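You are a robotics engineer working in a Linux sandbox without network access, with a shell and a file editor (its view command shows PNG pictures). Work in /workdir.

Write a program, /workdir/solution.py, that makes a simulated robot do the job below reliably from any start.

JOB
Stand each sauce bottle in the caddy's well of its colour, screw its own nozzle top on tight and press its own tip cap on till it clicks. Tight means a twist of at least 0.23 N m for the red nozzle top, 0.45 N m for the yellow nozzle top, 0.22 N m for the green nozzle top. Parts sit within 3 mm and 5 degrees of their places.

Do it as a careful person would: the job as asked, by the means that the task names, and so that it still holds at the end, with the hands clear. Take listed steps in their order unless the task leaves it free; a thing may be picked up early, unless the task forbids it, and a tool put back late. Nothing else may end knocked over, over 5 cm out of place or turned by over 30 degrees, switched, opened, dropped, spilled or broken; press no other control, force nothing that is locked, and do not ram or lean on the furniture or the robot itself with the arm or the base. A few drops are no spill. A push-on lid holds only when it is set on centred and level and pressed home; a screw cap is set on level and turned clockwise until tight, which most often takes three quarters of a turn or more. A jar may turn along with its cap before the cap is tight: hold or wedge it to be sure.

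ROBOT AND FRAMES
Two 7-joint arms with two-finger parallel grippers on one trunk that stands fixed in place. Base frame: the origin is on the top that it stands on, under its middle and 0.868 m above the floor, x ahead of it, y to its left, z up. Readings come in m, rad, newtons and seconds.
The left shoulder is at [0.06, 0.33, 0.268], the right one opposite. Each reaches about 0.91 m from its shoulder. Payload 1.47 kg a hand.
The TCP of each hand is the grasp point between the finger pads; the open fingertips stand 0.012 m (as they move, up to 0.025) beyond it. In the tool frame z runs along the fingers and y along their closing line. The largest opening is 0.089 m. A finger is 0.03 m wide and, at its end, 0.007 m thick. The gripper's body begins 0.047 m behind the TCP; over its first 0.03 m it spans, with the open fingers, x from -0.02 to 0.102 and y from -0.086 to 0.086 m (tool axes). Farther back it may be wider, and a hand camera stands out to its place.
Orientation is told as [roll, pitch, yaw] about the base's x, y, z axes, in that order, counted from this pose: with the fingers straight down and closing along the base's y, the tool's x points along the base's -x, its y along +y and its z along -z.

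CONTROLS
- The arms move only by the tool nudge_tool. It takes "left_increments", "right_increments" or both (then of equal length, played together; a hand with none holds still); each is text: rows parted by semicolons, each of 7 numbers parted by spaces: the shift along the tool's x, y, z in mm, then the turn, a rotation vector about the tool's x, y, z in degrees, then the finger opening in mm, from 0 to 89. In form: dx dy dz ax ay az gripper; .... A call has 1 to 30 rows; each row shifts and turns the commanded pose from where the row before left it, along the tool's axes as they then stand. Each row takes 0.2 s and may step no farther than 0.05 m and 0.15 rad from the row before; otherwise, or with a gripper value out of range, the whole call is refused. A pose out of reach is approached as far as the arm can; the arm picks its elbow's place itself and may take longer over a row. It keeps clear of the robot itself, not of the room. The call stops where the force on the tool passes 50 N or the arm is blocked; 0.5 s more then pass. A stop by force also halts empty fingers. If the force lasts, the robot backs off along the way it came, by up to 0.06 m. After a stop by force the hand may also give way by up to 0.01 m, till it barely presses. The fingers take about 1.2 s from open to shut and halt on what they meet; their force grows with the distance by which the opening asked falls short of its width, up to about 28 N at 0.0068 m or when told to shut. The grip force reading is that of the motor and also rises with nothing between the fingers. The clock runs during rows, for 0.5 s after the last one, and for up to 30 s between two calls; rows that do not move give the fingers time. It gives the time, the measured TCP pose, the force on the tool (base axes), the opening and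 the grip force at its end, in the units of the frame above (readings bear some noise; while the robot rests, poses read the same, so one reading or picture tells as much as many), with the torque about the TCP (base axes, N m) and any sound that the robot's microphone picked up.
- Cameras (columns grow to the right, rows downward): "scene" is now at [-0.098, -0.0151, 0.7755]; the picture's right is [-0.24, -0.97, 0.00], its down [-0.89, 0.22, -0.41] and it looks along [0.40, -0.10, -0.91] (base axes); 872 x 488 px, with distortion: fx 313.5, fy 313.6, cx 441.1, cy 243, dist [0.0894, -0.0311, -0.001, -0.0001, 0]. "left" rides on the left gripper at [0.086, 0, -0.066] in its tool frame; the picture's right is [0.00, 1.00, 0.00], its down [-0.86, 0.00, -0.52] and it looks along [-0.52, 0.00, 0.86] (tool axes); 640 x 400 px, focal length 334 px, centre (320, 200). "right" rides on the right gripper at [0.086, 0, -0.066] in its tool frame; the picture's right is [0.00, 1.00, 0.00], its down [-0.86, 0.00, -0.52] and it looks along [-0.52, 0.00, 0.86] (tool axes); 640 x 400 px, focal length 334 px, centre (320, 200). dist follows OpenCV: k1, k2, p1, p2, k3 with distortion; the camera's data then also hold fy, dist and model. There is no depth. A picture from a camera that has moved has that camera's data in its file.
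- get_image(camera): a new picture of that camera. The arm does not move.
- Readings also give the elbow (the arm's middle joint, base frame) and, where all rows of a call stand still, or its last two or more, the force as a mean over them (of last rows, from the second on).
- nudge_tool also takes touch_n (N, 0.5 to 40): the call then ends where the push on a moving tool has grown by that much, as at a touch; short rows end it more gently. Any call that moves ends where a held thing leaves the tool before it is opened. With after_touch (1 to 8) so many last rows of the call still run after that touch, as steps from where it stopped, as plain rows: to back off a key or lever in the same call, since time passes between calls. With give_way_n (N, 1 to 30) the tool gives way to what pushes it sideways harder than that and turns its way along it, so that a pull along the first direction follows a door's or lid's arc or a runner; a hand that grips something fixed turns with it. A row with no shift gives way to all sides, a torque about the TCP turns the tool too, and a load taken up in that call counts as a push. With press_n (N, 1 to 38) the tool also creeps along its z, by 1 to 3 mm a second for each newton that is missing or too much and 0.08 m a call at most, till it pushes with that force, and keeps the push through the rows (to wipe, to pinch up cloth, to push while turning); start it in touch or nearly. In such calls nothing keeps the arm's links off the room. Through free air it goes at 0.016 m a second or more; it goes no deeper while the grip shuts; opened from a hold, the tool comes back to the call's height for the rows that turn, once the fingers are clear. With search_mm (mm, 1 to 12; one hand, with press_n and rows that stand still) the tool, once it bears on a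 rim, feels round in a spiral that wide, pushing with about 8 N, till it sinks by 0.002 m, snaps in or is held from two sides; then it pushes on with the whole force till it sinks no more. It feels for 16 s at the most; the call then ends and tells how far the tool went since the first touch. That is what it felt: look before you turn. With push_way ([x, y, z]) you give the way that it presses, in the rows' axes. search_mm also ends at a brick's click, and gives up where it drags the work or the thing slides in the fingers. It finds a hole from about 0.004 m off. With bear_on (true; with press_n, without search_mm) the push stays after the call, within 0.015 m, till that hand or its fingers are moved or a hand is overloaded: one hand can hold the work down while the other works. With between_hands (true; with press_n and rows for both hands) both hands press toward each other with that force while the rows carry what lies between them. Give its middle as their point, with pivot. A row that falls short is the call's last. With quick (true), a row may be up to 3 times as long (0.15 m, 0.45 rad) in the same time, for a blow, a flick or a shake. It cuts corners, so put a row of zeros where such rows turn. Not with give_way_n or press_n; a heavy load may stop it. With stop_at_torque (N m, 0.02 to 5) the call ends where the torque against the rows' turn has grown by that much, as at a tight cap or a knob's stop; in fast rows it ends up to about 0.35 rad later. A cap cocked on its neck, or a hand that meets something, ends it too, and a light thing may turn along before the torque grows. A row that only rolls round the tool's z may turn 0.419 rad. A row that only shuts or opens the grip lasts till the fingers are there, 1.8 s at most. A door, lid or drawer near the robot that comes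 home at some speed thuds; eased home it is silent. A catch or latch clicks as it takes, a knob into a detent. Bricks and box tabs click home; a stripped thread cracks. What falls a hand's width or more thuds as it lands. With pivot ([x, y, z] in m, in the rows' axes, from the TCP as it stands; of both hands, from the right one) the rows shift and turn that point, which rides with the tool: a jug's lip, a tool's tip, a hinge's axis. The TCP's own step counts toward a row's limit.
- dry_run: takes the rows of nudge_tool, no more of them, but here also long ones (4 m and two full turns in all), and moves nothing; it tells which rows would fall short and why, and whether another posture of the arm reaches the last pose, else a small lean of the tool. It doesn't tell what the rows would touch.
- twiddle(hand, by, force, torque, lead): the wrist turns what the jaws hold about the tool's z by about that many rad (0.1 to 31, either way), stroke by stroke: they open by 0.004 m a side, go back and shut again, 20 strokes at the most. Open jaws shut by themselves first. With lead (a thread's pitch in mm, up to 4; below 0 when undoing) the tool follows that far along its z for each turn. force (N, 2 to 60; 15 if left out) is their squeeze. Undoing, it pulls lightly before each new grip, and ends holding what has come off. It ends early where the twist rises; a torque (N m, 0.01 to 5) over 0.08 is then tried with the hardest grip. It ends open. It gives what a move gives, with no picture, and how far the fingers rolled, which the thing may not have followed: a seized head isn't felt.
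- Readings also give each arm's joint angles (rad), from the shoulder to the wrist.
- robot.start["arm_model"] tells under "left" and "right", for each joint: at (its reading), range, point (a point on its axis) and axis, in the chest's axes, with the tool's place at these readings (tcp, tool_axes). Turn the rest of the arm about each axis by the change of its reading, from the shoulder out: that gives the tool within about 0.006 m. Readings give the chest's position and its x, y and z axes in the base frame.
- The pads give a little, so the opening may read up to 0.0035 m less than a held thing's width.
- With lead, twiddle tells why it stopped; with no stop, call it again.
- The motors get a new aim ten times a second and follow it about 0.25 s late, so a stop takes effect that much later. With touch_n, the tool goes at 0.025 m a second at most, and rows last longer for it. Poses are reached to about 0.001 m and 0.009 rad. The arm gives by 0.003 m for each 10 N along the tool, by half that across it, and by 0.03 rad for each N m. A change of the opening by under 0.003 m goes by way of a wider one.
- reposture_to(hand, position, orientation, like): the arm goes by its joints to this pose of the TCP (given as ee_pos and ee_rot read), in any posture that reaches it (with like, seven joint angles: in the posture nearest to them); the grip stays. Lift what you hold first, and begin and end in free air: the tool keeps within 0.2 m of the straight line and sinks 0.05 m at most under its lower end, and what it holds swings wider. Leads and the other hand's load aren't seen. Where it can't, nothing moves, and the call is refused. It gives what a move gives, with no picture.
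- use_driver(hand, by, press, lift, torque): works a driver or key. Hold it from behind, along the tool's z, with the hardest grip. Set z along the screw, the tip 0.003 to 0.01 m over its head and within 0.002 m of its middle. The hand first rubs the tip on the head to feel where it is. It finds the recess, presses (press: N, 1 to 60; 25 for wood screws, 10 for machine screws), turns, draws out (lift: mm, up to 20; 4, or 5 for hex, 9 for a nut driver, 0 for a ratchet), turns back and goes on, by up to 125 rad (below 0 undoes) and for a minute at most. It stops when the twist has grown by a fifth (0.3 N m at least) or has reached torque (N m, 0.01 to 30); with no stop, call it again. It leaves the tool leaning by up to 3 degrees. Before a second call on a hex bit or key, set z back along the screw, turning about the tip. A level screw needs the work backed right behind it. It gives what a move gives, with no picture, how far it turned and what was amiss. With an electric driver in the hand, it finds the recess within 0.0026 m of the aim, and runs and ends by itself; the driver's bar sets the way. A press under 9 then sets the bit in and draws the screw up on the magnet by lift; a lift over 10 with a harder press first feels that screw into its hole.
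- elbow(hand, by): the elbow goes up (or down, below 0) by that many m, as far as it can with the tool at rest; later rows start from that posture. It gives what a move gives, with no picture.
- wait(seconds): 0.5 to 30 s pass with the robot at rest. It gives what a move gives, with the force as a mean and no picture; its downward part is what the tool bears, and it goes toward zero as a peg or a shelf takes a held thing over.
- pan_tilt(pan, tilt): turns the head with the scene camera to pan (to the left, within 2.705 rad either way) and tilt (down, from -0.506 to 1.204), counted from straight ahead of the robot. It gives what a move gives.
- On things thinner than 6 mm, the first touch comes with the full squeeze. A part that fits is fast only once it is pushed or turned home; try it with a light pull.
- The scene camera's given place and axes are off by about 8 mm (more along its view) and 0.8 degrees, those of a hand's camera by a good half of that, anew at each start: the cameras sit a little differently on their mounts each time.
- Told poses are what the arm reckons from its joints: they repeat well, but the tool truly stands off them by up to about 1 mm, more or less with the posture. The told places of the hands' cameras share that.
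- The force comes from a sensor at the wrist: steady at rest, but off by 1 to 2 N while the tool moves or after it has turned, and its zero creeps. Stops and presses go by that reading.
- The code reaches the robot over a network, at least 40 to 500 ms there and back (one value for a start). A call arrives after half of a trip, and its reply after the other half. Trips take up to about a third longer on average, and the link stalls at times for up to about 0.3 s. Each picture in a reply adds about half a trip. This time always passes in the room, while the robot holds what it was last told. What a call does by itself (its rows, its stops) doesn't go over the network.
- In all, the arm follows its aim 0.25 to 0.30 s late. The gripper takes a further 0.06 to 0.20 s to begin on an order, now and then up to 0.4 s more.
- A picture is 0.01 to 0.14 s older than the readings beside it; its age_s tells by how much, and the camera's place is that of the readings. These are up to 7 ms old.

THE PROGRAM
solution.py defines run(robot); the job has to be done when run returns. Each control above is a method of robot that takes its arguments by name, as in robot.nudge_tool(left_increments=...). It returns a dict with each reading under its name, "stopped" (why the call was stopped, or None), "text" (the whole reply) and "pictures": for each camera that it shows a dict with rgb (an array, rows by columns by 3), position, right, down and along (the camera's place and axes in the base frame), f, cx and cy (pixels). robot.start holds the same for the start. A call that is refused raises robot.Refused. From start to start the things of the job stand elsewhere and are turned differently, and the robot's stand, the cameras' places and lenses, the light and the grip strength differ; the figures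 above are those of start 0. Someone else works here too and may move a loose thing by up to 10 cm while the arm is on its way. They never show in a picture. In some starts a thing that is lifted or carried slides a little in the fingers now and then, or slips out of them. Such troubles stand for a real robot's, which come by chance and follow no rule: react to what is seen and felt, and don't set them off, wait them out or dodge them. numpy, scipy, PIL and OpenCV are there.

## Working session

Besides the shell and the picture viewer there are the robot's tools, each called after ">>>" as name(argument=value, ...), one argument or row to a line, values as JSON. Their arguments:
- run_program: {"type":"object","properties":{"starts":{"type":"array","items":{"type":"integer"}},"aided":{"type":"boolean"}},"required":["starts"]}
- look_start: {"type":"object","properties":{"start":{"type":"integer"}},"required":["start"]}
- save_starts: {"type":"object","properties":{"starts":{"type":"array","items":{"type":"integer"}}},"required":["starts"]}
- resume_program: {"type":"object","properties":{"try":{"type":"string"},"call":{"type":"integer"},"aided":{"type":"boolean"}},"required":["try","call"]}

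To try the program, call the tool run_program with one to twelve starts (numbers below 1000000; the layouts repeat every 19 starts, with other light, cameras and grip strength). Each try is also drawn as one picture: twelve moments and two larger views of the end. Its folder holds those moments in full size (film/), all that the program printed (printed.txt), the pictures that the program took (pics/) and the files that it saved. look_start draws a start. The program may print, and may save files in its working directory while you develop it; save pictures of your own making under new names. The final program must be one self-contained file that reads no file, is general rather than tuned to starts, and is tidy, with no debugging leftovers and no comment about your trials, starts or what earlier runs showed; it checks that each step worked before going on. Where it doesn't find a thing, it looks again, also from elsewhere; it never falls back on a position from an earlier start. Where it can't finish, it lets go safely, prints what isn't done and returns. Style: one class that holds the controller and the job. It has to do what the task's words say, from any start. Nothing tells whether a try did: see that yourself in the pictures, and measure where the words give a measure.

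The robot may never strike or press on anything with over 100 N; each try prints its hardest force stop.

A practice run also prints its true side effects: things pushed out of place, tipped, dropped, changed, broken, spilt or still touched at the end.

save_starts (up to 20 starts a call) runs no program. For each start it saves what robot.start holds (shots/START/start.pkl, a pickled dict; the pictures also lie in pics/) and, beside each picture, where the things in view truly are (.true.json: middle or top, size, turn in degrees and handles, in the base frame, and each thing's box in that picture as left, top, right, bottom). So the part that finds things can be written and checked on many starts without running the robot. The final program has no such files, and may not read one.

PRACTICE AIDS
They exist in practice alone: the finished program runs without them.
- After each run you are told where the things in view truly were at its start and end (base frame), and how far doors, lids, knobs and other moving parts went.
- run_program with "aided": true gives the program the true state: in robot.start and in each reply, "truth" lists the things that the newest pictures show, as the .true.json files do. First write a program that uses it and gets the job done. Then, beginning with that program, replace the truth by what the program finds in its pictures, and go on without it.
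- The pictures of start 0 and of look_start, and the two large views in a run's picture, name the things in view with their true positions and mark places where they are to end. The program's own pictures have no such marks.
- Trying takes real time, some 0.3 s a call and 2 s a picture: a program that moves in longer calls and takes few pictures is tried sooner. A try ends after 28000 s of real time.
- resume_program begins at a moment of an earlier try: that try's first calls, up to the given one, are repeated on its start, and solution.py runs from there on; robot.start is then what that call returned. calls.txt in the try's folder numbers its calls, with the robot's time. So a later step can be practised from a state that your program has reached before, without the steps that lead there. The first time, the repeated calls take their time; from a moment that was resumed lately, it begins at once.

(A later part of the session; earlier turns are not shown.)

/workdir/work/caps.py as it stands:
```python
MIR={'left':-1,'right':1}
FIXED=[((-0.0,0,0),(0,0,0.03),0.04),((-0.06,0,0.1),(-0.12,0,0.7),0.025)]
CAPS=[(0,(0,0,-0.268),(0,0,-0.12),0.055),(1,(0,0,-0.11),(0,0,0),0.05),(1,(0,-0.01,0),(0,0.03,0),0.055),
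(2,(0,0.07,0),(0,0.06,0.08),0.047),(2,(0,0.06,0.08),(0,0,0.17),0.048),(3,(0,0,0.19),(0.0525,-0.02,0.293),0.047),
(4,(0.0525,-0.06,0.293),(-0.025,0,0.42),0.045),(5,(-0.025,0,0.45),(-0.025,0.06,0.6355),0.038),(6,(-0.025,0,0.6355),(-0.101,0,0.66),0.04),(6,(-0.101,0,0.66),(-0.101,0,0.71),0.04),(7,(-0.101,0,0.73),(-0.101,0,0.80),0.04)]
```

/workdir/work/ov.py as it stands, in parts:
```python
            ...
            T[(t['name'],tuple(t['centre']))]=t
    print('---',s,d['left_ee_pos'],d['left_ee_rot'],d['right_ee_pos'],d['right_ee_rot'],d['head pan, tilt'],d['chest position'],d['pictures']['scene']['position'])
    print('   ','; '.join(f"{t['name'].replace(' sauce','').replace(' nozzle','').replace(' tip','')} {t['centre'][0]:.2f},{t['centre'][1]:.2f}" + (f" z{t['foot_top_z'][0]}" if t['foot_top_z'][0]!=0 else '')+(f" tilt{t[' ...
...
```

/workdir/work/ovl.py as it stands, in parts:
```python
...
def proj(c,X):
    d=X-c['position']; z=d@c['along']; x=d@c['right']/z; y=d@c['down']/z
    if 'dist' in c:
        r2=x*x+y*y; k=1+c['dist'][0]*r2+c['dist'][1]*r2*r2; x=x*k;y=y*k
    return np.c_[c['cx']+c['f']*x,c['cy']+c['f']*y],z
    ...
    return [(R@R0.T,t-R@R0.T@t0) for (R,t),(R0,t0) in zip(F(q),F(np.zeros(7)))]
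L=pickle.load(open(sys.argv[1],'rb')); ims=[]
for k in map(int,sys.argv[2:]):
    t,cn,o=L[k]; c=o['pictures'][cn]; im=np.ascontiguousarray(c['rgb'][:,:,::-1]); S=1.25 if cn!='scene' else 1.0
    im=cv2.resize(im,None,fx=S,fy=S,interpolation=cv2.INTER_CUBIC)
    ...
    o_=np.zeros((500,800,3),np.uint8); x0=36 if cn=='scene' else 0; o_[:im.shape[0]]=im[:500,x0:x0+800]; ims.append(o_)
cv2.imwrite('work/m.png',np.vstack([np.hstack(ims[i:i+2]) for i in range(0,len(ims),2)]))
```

>>> run_program(
  starts=[5],
  aided=true,
)

```text
start 5: the program ran to its end; ended at 41 s after 32 calls; force stops 0; side effects: none; picture: runs/014_start5/film.png
truly, at the start (base frame, m): red sauce bottle middle [0.136, -0.185, 0.073], turned 6.0 degrees; yellow sauce bottle middle [0.318, 0.096, 0.073], turned -12.0 degrees; green sauce bottle middle [0.161, 0.13, 0.073], turned 33.0 degrees; red nozzle top middle [0.188, -0.058, 0.025], turned 81.0 degrees; red tip cap middle [0.167, -0.314, 0.011], turned 45.0 degrees; yellow nozzle top middle [0.213, -0.569, 0.025], turned 37.0 degrees; yellow tip cap middle [0.201, -0.264, 0.011], turned 7.0 degrees; green nozzle top middle [0.273, -0.705, 0.025], turned 123.0 degrees; green tip cap middle [0.265, -0.448, 0.011], turned 140.0 degrees; fork middle [0.498, -0.134, 0.022], turned 20.0 degrees; bottle caddy middle [0.285, -0.23, 0.026], turned -90.0 degrees; fork middle [0.59, -0.021, 0.025], turned 68.0 degrees; slotted spoon middle [0.53, -0.247, 0.022], turned -105.0 degrees; large wooden board middle [0.605, -0.163, 0.006], turned -90.0 degrees; fork middle [0.641, -0.002, 0.022], turned 144.0 degrees; fork middle [0.658, -0.125, 0.022], turned -34.0 degrees
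truly, at the end (base frame, m): red sauce bottle middle [0.136, -0.185, 0.073], turned 6.0 degrees; yellow sauce bottle middle [0.318, 0.096, 0.073], turned -12.0 degrees; green sauce bottle middle [0.161, 0.13, 0.073], turned 33.0 degrees; red nozzle top middle [0.188, -0.058, 0.025], turned 81.0 degrees; red tip cap middle [0.167, -0.314, 0.011], turned 45.0 degrees; yellow nozzle top middle [0.213, -0.569, 0.025], turned 37.0 degrees; yellow tip cap middle [0.201, -0.264, 0.011], turned 7.0 degrees; green nozzle top middle [0.273, -0.705, 0.025], turned 123.0 degrees; green tip cap middle [0.265, -0.448, 0.011], turned 140.0 degrees; bottle caddy middle [0.285, -0.23, 0.026], turned -90.0 degrees; fork middle [0.498, -0.134, 0.022], turned 20.0 degrees; slotted spoon middle [0.53, -0.247, 0.022], turned -105.0 degrees
```

```bash
cd /workdir; grep refused runs/014_start5/out.txt; cat > work/ovl2.py <<'E'
src=open('work/ovl.py').read().split("L=pickle.load")[0]; exec(src)
L=pickle.load(open('runs/014_start5/log.pkl','rb')); ims=[]
for k in range(4):
    t,cn,o=L[k]; c=o['pictures'][cn]; S=2.0
    im=cv2.resize(np.clip(255*(c['rgb'][:,:,::-1]/255.)**0.6,0,255).astype(np.uint8),None,fx=S,fy=S,interpolation=cv2.INTER_CUBIC)
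    p=np.array(o['right_ee_pos']);R=Rot.from_euler('xyz',o['right_ee_rot']).as_matrix()@np.diag([-1,1,-1.])
    ax=0 if k==0 else 1
    ax=int(abs(R[0,1])>0.5)
    for a in np.arange(-0.12,0.121,0.02):
        for z in np.arange(-0.26,0.041,0.02):
            v=np.zeros(3);v[ax]=a;v[2]=z
            u,_=proj(c,(p+R@v)[None]); u=tuple((u[0]*S).astype(int).tolist())
            cv2.circle(im,u,2,(0,0,255) if abs(a)<1e-6 or abs(z)<1e-6 else (255,0,255) ,-1)
            if abs(a+0.12)<1e-6: cv2.putText(im,f'{z*1000:.0f}',u,0,0.4,(0,255,255))
            if abs(z-0.04)<1e-6: cv2.putText(im,f'{"xy"[ax]}{a*1000:.0f}',(u[0]-12,u[1]+12),0,0.35,(0,0,255))
    ims.append(im[:800,340:940])
cv2.imwrite('work/m.png',np.hstack(ims[:3]))
E
python3 work/ovl2.py; cp work/m.png work/m2.png; python3 work/ovl.py runs/014_start5/log.pkl 4 6 8 3
```

```text
(no output)
```

View /workdir/work/m2.png

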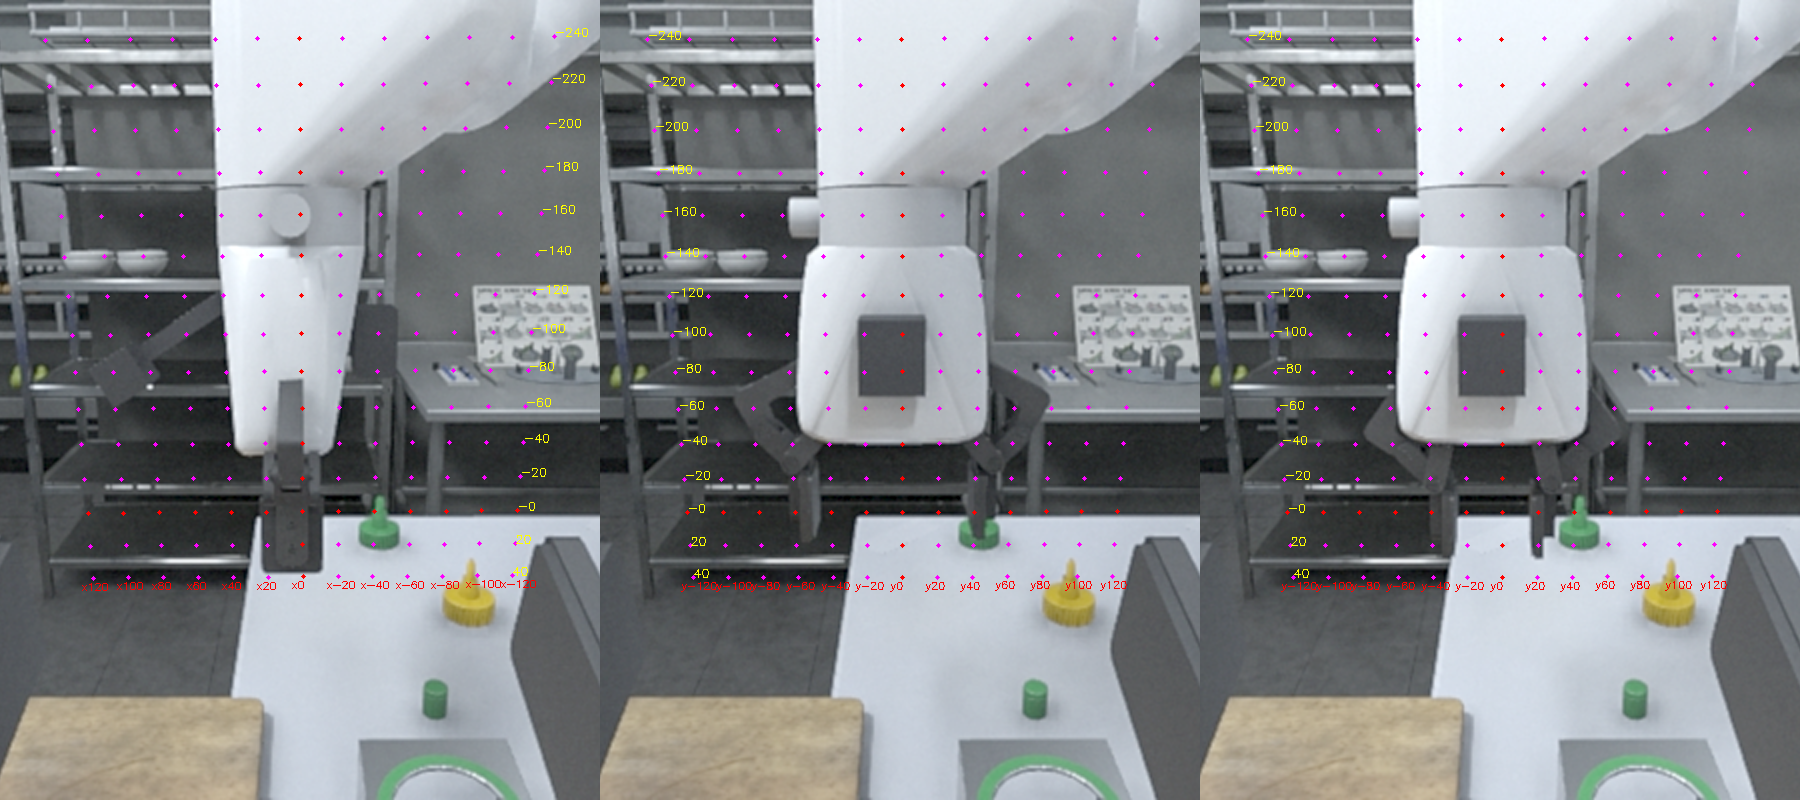

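View /workdir/work/m.png

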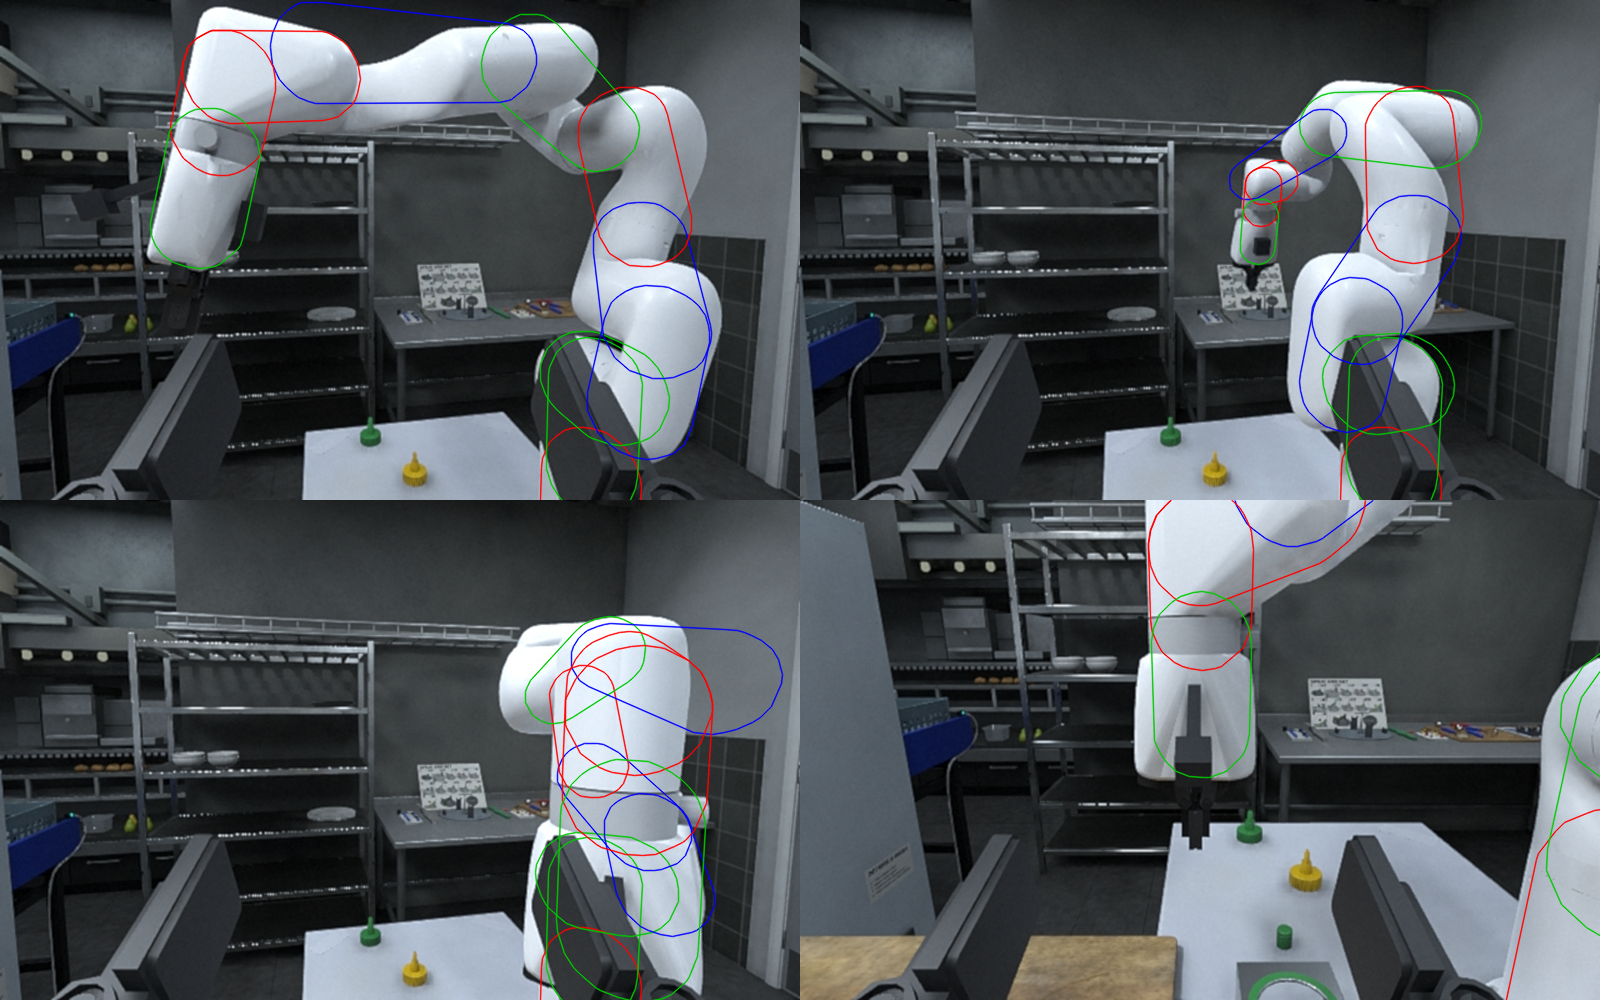

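```bash
cd /workdir; cat > work/caps.py <<'E'
MIR={'left':-1,'right':1}
FIXED=[((-0.0,0,0),(0,0,0.03),0.05),((0,0,0.1),(-0.157,0,0.72),0.02),((-0.09,0,0.085),(0.05,0,0.085),0.03)]
CAPS=[(0,(0,0,-0.268),(0,0,-0.12),0.052),(1,(0,0,-0.11),(0,0,0),0.048),(1,(0,-0.005,0),(0,0.03,0),0.052),
(2,(0,0.075,0),(0,0.075,0.11),0.048),(2,(0,0.07,0.115),(0,0,0.125),0.048),(2,(0,0,0.12),(0,0,0.19),0.048),
(3,(0,0,0.19),(0.0525,0.015,0.293),0.047),(3,(0.0525,0.015,0.293),(0.0525,-0.06,0.293),0.048),
(4,(0.0525,-0.065,0.293),(-0.025,-0.055,0.38),0.038),(4,(-0.025,-0.05,0.385),(-0.025,0,0.39),0.042),(5,(-0.025,0,0.39),(-0.025,0,0.50),0.04),(5,(-0.025,0,0.50),(-0.025,-0.055,0.56),0.033),(5,(-0.025,-0.06,0.56),(-0.025,-0.06,0.6355),0.037),
(6,(-0.025,0,0.6355),(-0.101,0,0.63),0.043),(6,(-0.101,0,0.62),(-0.101,0,0.71),0.04)]
E
python3 work/ovl.py runs/014_start5/log.pkl 4 6; python3 - <<'E'
import pickle,json,cv2,numpy as np
np.set_printoptions(precision=2,suppress=True,linewidth=170)
for s in range(19):
    d=pickle.load(open(f'shots/{s}/start.pkl','rb')); out=f'{s:2d} '
    for cam in ['right','left']:
        rgb=d['pictures'][cam]['rgb'].astype(np.float32)
        mx=rgb.max(2);mn=rgb.min(2); g=(mx>70)&(mx<245)&(mx-mn<0.2*mx)
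        wb=np.median(rgb[g]/rgb[g].mean(1,keepdims=True),0); im=cv2.GaussianBlur(rgb/wb,(0,0),0.7).astype(np.float32)
        hsv=cv2.cvtColor(im/255,cv2.COLOR_RGB2HSV); hsv[...,0]=(hsv[...,0]+60)%360-60
        out+=f'{cam[0]} wb{wb} '
        T=json.load(open(f'shots/{s}/pics/000_{cam}.true.json'))['things']; done=set()
        for t in T:
            c=t['name'].split()[0]
            if 'box' not in t or c in done: continue
            if cam=='right' and c in('red','yellow','green') and 'cap' not in t['name'] or cam=='left' and c=='large':
                l,tp,r,b=t['box']; px=hsv[tp:b,l:r].reshape(-1,3); px=px[px[:,1]>0.3]
                px=px[abs(px[:,0]-{'red':0,'yellow':45,'green':130,'large':35}[c])<35]
                if len(px)<200: continue
                done.add(c); out+=f"{c[0].upper()} h{np.percentile(px[:,0],[3,97]).round(0)} s{np.percentile(px[:,1],[15,50,99])} "
    if s%2==0 or s==7: print(out)
E
```

```text
 0 r wb[1.02 0.98 1.  ] R h[ 2. 33.] s[0.45 0.67 0.74] Y h[41. 46.] s[0.61 0.76 0.97] G h[119. 126.] s[0.31 0.36 0.6 ] l wb[0.97 0.99 1.04] L h[30. 38.] s[0.38 0.42 0.51] 
 2 r wb[1.04 0.99 0.97] R h[ 1. 10.] s[0.56 0.66 0.99] Y h[41. 46.] s[0.64 0.76 0.98] G h[117. 125.] s[0.32 0.38 0.58] l wb[0.99 1.01 1.  ] L h[31. 38.] s[0.37 0.42 0.52] 
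 4 r wb[1.   0.99 1.01] R h[ 2. 35.] s[0.4  0.66 0.92] Y h[42. 45.] s[0.58 0.71 0.94] G h[123. 126.] s[0.4  0.45 0.49] l wb[1.02 1.   0.99] L h[32. 38.] s[0.37 0.41 0.52] 
 6 r wb[0.99 0.99 1.03] Y h[41. 45.] s[0.55 0.65 0.93] G h[121. 126.] s[0.37 0.42 0.6 ] l wb[0.99 0.99 1.02] L h[31. 37.] s[0.37 0.41 0.52] 
 7 r wb[0.98 1.   1.01] R h[1. 4.] s[0.45 0.63 0.72] Y h[41. 46.] s[0.58 0.73 0.96] G h[122. 127.] s[0.31 0.4  0.6 ] l wb[1. 1. 1.] L h[31. 37.] s[0.37 0.43 0.54] 
 8 r wb[0.97 0.99 1.04] R h[ 2. 34.] s[0.48 0.67 0.93] Y h[41. 45.] s[0.56 0.69 0.96] l wb[1.02 1.   0.98] L h[31. 38.] s[0.37 0.42 0.51] 
10 r wb[0.97 0.98 1.04] Y h[41. 46.] s[0.63 0.72 0.92] G h[121. 131.] s[0.31 0.36 0.61] l wb[0.97 0.99 1.04] L h[31. 38.] s[0.36 0.41 0.5 ] 
12 r wb[1. 1. 1.] R h[ 2. 34.] s[0.5  0.68 0.73] G h[121. 126.] s[0.38 0.43 0.63] l wb[0.99 0.99 1.01] L h[31. 38.] s[0.38 0.43 0.52] 
14 r wb[0.98 0.99 1.03] R h[1. 6.] s[0.59 0.66 0.77] Y h[41. 45.] s[0.55 0.62 0.93] G h[123. 129.] s[0.41 0.46 0.63] l wb[1.   0.98 1.02] L h[31. 38.] s[0.37 0.42 0.52] 
16 r wb[0.94 1.   1.06] R h[ 1. 34.] s[0.41 0.66 0.71] Y h[42. 45.] s[0.6  0.71 0.97] G h[125. 132.] s[0.38 0.43 0.54] l wb[0.98 0.99 1.03] L h[31. 38.] s[0.37 0.43 0.52] 
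18 r wb[1.05 0.99 0.96] R h[ 3. 33.] s[0.47 0.65 0.73] Y h[40. 46.] s[0.58 0.76 0.98] G h[112. 122.] s[0.31 0.36 0.54] l wb[1.03 0.99 0.97] L h[31. 38.] s[0.38 0.43 0.53] 
```

View /workdir/work/m.png

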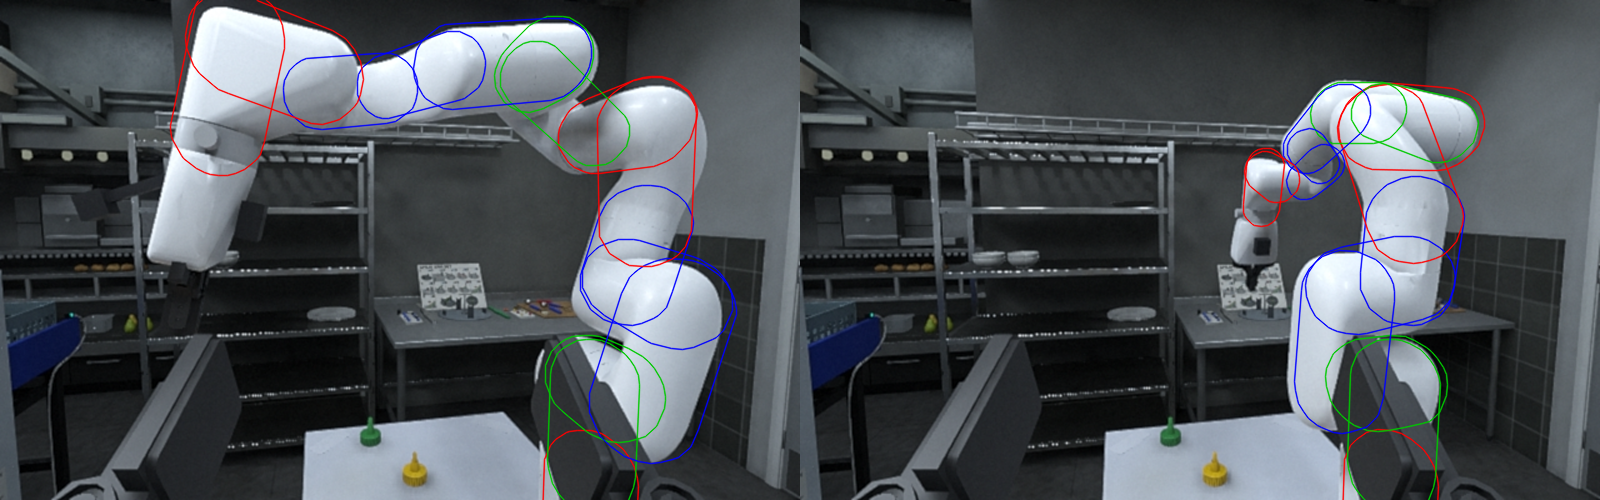

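```bash
cd /workdir; ls; ls runs work; cat work/base.py; cat work/kin.py; cat work/caps.py
```

```text
pics
runs
shots
solution.py
start0
work
runs:
002_start0
003_start0
004_start5
005_start5
006_start5
007_start5
008_start5
009_start5
010_start5
011_start5
012_start5
013_start5
014_start5

work:
base.py
caps.py
e1.py
e2.py
e3.py
e4.py
kin.py
m.png
m2.png
model.py
mont.py
ov.py
ov0.png
ov1.png
ov2.png
ov3.png
ov4.png
ovl.py
ovl2.py
show.sh
import numpy as np, pickle, json
from scipy.spatial.transform import Rotation as Rot
R0=np.diag([-1.,1,-1])
def rpy(r): return Rot.from_euler('xyz',r).as_matrix()@R0
def yawR(y): return rpy([0,0,y])
LOGF=open('out.txt','w')
def P(*a): print(*a,file=LOGF,flush=True)
class B:
    def __init__(s,robot):
        s.r=robot; s.s=robot.start; s.g={'left':89,'right':89}; s.log=[]; s.truth={}
        s.take(robot.start)
    def take(s,o):
        if 't' in o: s.s=o
        tr=o.get('truth')
        if tr:
            if isinstance(tr,dict): tr=tr.get('things',tr)
            for t in tr: s.truth[t['name']]=t
        return o
    def pose(s,h): return np.array(s.s[h+'_ee_pos']),rpy(s.s[h+'_ee_rot'])
    def rows(s,h,p,R,g=None,step=0.04,rs=0.13,start=None):
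        p0,Ra=start or s.pose(h)
        g=s.g[h] if g is None else g
        rv=Rot.from_matrix(Ra.T@R).as_rotvec()
        n=int(max(1,np.ceil(np.linalg.norm(p-p0)/step),np.ceil(np.linalg.norm(rv)/rs)))
        out=[];Rc=Ra
        for i in range(n):
            d=Rc.T@(p-p0)/n*1000
            out.append([*d,*np.degrees(rv/n),g]); Rc=Rc@Rot.from_rotvec(rv/n).as_matrix()
        return out
    def txt(s,rows): return '; '.join(' '.join(f'{v:.3f}' for v in r) for r in rows)
    def nudge(s,h,rows,**k):
        for i in range(0,len(rows),30):
            o=s.take(s.r.nudge_tool(**{h+'_increments':s.txt(rows[i:i+30])},**k))
            s.g[h]=rows[-1][6]
            if o['stopped']: break
        return o
    def go(s,h,p,R=None,g=None,step=0.04,rs=0.13,**k):
        p=np.array(p,float)
        if R is None: R=s.pose(h)[1]
        o=s.nudge(h,s.rows(h,p,R,g,step,rs),**k)
        s.rep(h,f'go {np.round(p,4)}')
        return o
    def rep(s,h,m=''):
        o=s.s
        P(f"[{o['t']:.1f}] {h} {m} -> {o[h+'_ee_pos']} {o[h+'_ee_rot']} F{o[h+'_force']} T{o[h+'_ft_torque']} w{o[h+'_width']} g{o[h+'_grip_force']} q{o[h+'_joint angles']} stop={(o['stopped'] or '')[:110]}", *[l for l in o['text'].split('\n') if not l.startswith(('t:','left_','right_','chest','head','left joints','right joints'))])
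    def grip(s,h,g,**k):
        o=s.nudge(h,[[0,0,0,0,0,0,g]],**k); s.rep(h,f'grip {g}'); return o
    def pic(s,c,tag=''):
        o=s.take(s.r.get_image(camera=c)); s.log.append((tag,c,{**s.s,**o})); return o['pictures'][c]
    def dump(s,n='log.pkl'): pickle.dump([(t,c,dict(o)) for t,c,o in s.log],open(n,'wb'))
    def tr(s,*names):
        for n in names:
            t=s.truth.get(n); P('   truth',n,t and (t['centre'],t['yaw'],t['tilt'],t['foot_top_z']))
    def wait(s,t=0.5): return s.take(s.r.wait(seconds=t))
import numpy as np, pickle
from scipy.spatial.transform import Rotation as Rot
def skew(a): return np.array([[0,-a[2],a[1]],[a[2],0,-a[0]],[-a[1],a[0],0]])
class Arm:
    def __init__(s,m,chest=np.array([0,0,0.268])):
        s.at=np.array(m['at']); s.rng=np.array(m['range']); s.pt=np.array(m['point'])+chest
        s.ax=np.array(m['axis']); s.ax/=np.linalg.norm(s.ax,axis=1)[:,None]
        s.tcp=np.array(m['tcp'])+chest; s.R=np.array(m['tool_axes']).T
    def fk(s,q):
        q=np.atleast_2d(q);n=len(q)
        R=np.tile(np.eye(3),(n,1,1));t=np.zeros((n,3));P=[];A=[]
        for i in range(7):
            P.append(R@s.pt[i]+t);A.append(R@s.ax[i]);K=skew(s.ax[i]);d=(q[:,i]-s.at[i])[:,None,None]
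            R=R@(np.eye(3)+np.sin(d)*K+(1-np.cos(d))*(K@K)); t=P[-1]-R@s.pt[i]
        return R@s.tcp+t,R@s.R,np.stack(P,1),np.stack(A,1)
    def ik(s,p,R,q,it=60):
        q=np.atleast_2d(q).astype(float).copy()
        for _ in range(it):
            pc,Rc,P,A=s.fk(q)
            e=np.hstack([p-pc,0.3*Rot.from_matrix(R@Rc.transpose(0,2,1)).as_rotvec()])
            J=np.concatenate([np.cross(A,pc[:,None]-P),0.3*A],2).transpose(0,2,1)
            dq=(J.transpose(0,2,1)@np.linalg.solve(J@J.transpose(0,2,1)+1e-4*np.eye(6),e[...,None]))[...,0]
            dq/=np.maximum(1,np.abs(dq).max(1)/0.3)[:,None]
            q=np.clip(q+dq,s.rng[:,0]+0.03,s.rng[:,1]-0.03)
        return q,np.linalg.norm(e,axis=1)
def sideR(az,pitch):
    z=np.array([np.cos(az)*np.cos(pitch),np.sin(az)*np.cos(pitch),-np.sin(pitch)])
    x=np.array([np.cos(az)*np.sin(pitch),np.sin(az)*np.sin(pitch),np.cos(pitch)])
    return np.c_[x,np.cross(z,x),z]
def torpy(R): return Rot.from_matrix(R@np.diag([-1.,1,-1])).as_euler('xyz')
MIR={'left':-1,'right':1}
FIXED=[((-0.0,0,0),(0,0,0.03),0.05),((0,0,0.1),(-0.157,0,0.72),0.02),((-0.09,0,0.085),(0.05,0,0.085),0.03)]
CAPS=[(0,(0,0,-0.268),(0,0,-0.12),0.052),(1,(0,0,-0.11),(0,0,0),0.048),(1,(0,-0.005,0),(0,0.03,0),0.052),
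(2,(0,0.075,0),(0,0.075,0.11),0.048),(2,(0,0.07,0.115),(0,0,0.125),0.048),(2,(0,0,0.12),(0,0,0.19),0.048),
(3,(0,0,0.19),(0.0525,0.015,0.293),0.047),(3,(0.0525,0.015,0.293),(0.0525,-0.06,0.293),0.048),
(4,(0.0525,-0.065,0.293),(-0.025,-0.055,0.38),0.038),(4,(-0.025,-0.05,0.385),(-0.025,0,0.39),0.042),(5,(-0.025,0,0.39),(-0.025,0,0.50),0.04),(5,(-0.025,0,0.50),(-0.025,-0.055,0.56),0.033),(5,(-0.025,-0.06,0.56),(-0.025,-0.06,0.6355),0.037),
(6,(-0.025,0,0.6355),(-0.101,0,0.63),0.043),(6,(-0.101,0,0.62),(-0.101,0,0.71),0.04)]
```

```bash
cd /workdir; cat work/model.py; cat work/ovl.py; cat work/show.sh; cat work/mont.py; cat runs/008_start5/calls.txt | tail -30
```

```text
MODEL={'left': {'at': [0.78837, 0.15167, 0.12409, 1.51529, -0.0185, 1.47393, -2.22844], 'range': [[-3.05433, 3.05433], [-2.02458, 2.05949], [-3.05433, 3.05433], [-0.05236, 3.15905], [-3.05433, 3.05433], [-1.65806, 3.10669], [-3.05433, 3.05433]], 'point': [[0.06, 0.33, 0.0], [0.06, 0.33, 0.0], [0.0912, 0.2986, 0.2897], [0.1229, 0.2575, 0.2818], [0.337, -0.0172, 0.3264], [0.337, -0.0172, 0.3264], [0.3836, -0.0775, 0.2296]], 'axis': [[0.0, 0.0, -1.0], [0.7092, 0.705, 0.0], [-0.1066, 0.1072, -0.9885], [0.7901, 0.6127, -0.0187], [-0.6087, 0.7877, 0.0948], [0.7913, 0.6115, -0.0003], [-0.0009, 0.0016, 1.0]], 'slides': [False, False, False, False, False, False, False], 'tcp': [0.3837, -0.0778, 0.0798], 'tool_axes': [[-1.0, -0.0002, -0.0009], [-0.0002, 1.0, -0.0016], [0.0009, -0.0016, -1.0]]}, 'right': {'at': [-1.53118, -0.26512, -0.01658, 2.11848, -0.00436, 1.28823, 1.59593], 'range': [[-3.05433, 3.05433], [-2.02458, 2.05949], [-3.05433, 3.05433], [-0.05236, 3.15905], [-3.05433, 3.05433], [-1.65806, 3.10669], [-3.05433, 3.05433]], 'point': [[0.06, -0.33, 0.0], [0.06, -0.33, 0.0], [0.057, -0.2533, 0.2828], [0.0581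, -0.3039, 0.2966], [0.0665, -0.6543, 0.2755], [0.0665, -0.6543, 0.2755], [0.0684, -0.7303, 0.1785]], 'axis': [[0.0, 0.0, 1.0], [0.9992, 0.0396, 0.0], [-0.0104, 0.2619, 0.965], [0.9997, 0.0236, 0.0043], [0.0239, -0.9601, -0.2788], [0.9997, 0.0248, 0.0001], [0.0001, 0.0, -1.0]], 'slides': [False, False, False, False, False, False, False], 'tcp': [0.0684, -0.7303, 0.0287], 'tool_axes': [[-1.0, 0.0003, -0.0001], [0.0003, 1.0, 0.0], [0.0001, 0.0, -1.0]]}}
import sys; sys.path.insert(0,'work')
from kin import *
import cv2
exec(open('work/model.py').read())
exec(open('work/caps.py').read())
def proj(c,X):
    d=X-c['position']; z=d@c['along']; x=d@c['right']/z; y=d@c['down']/z
    if 'dist' in c:
        r2=x*x+y*y; k=1+c['dist'][0]*r2+c['dist'][1]*r2*r2; x=x*k;y=y*k
    return np.c_[c['cx']+c['f']*x,c['cy']+c['f']*y],z
sph=np.random.default_rng(0).normal(size=(300,3)); sph/=np.linalg.norm(sph,axis=1)[:,None]
def frames(a,q):
    def F(q):
        R=np.eye(3);t=np.zeros(3);o=[(R,t)]
        for i in range(7):
            Pp=R@a.pt[i]+t;K=skew(a.ax[i]);d=q[i]-a.at[i]
            R=R@(np.eye(3)+np.sin(d)*K+(1-np.cos(d))*(K@K)); t=Pp-R@a.pt[i]; o.append((R,t))
        return o
    return [(R@R0.T,t-R@R0.T@t0) for (R,t),(R0,t0) in zip(F(q),F(np.zeros(7)))]
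L=pickle.load(open(sys.argv[1],'rb')); ims=[]
for k in map(int,sys.argv[2:]):
    t,cn,o=L[k]; c=o['pictures'][cn]; im=np.ascontiguousarray(c['rgb'][:,:,::-1]); S=1.25 if cn!='scene' else 1.0
    im=cv2.resize(im,None,fx=S,fy=S,interpolation=cv2.INTER_CUBIC)
    items=[(np.array(p0),np.array(p1),r,(255,0,255)) for p0,p1,r in FIXED]
    for h in ['left','right']:
        if h==cn: continue
        a=Arm(MODEL[h]); Fr=frames(a,np.array(o[h+'_joint angles']))
        for l,p0,p1,r in CAPS:
            R,t=Fr[l]; m=np.array([1,MIR[h],1])
            items.append((R@(a.pt[0]+m*p0)+t,R@(a.pt[0]+m*p1)+t,r,[(0,0,255),(0,200,0),(255,0,0)][l%3]))
    for p0,p1,r,col in items:
        X=np.vstack([p0+r*sph,p1+r*sph]); u,z=proj(c,X)
        if z.min()<0.08 or np.abs(u).max()>1100: continue
        cv2.polylines(im,[cv2.convexHull((u*S).astype(np.int32))],True,col,1,cv2.LINE_AA)
    o_=np.zeros((500,800,3),np.uint8); x0=36 if cn=='scene' else 0; o_[:im.shape[0]]=im[:500,x0:x0+800]; ims.append(o_)
cv2.imwrite('work/m.png',np.vstack([np.hstack(ims[i:i+2]) for i in range(0,len(ims),2)]))
#!/bin/bash
cat $1/out.txt | sed 's/ q\[[^]]*\]//; s/ stop=$//' | awk '/^   truth/{sub(/^   truth [a-z]* [a-z]* /," |");printf "%s",$0;next}{printf "\n%s",$0}' | cut -c1-${2:-330}; echo
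import sys,cv2,numpy as np
out=sys.argv[1]; cols=int(sys.argv[2]); sc=float(sys.argv[3]); fs=sys.argv[4:]
ims=[cv2.imread(f) for f in fs]
h,w=ims[0].shape[:2]; h=int(h*sc); w=int(w*sc)
ims=[cv2.putText(cv2.resize(i,(w,h),interpolation=cv2.INTER_AREA if sc<1 else cv2.INTER_CUBIC),f.split('/')[-1][:-4],(3,14),0,0.45,(255,0,255),1) for i,f in zip(ims,fs)]
while len(ims)%cols: ims.append(ims[0]*0)
cv2.imwrite(out,np.vstack([np.hstack(ims[i:i+cols]) for i in range(0,len(ims),cols)]))
129 193.1 s nudge_tool
130 193.1 s get_image
131 194.2 s nudge_tool
132 194.2 s get_image
133 195.4 s nudge_tool
134 195.5 s get_image
135 196.5 s nudge_tool
136 196.6 s get_image
137 197.6 s nudge_tool
138 197.6 s get_image
139 198.7 s nudge_tool
140 198.7 s get_image
141 199.8 s nudge_tool
142 199.9 s get_image
143 200.9 s nudge_tool
144 201.0 s get_image
145 202.0 s nudge_tool
146 202.0 s get_image
147 203.1 s nudge_tool
148 203.1 s get_image
149 204.2 s nudge_tool
150 204.2 s get_image
151 205.2 s nudge_tool
152 205.3 s get_image
153 206.3 s nudge_tool
154 206.3 s get_image
155 207.4 s nudge_tool
156 207.4 s get_image
157 208.4 s nudge_tool
158 208.5 s get_image
```

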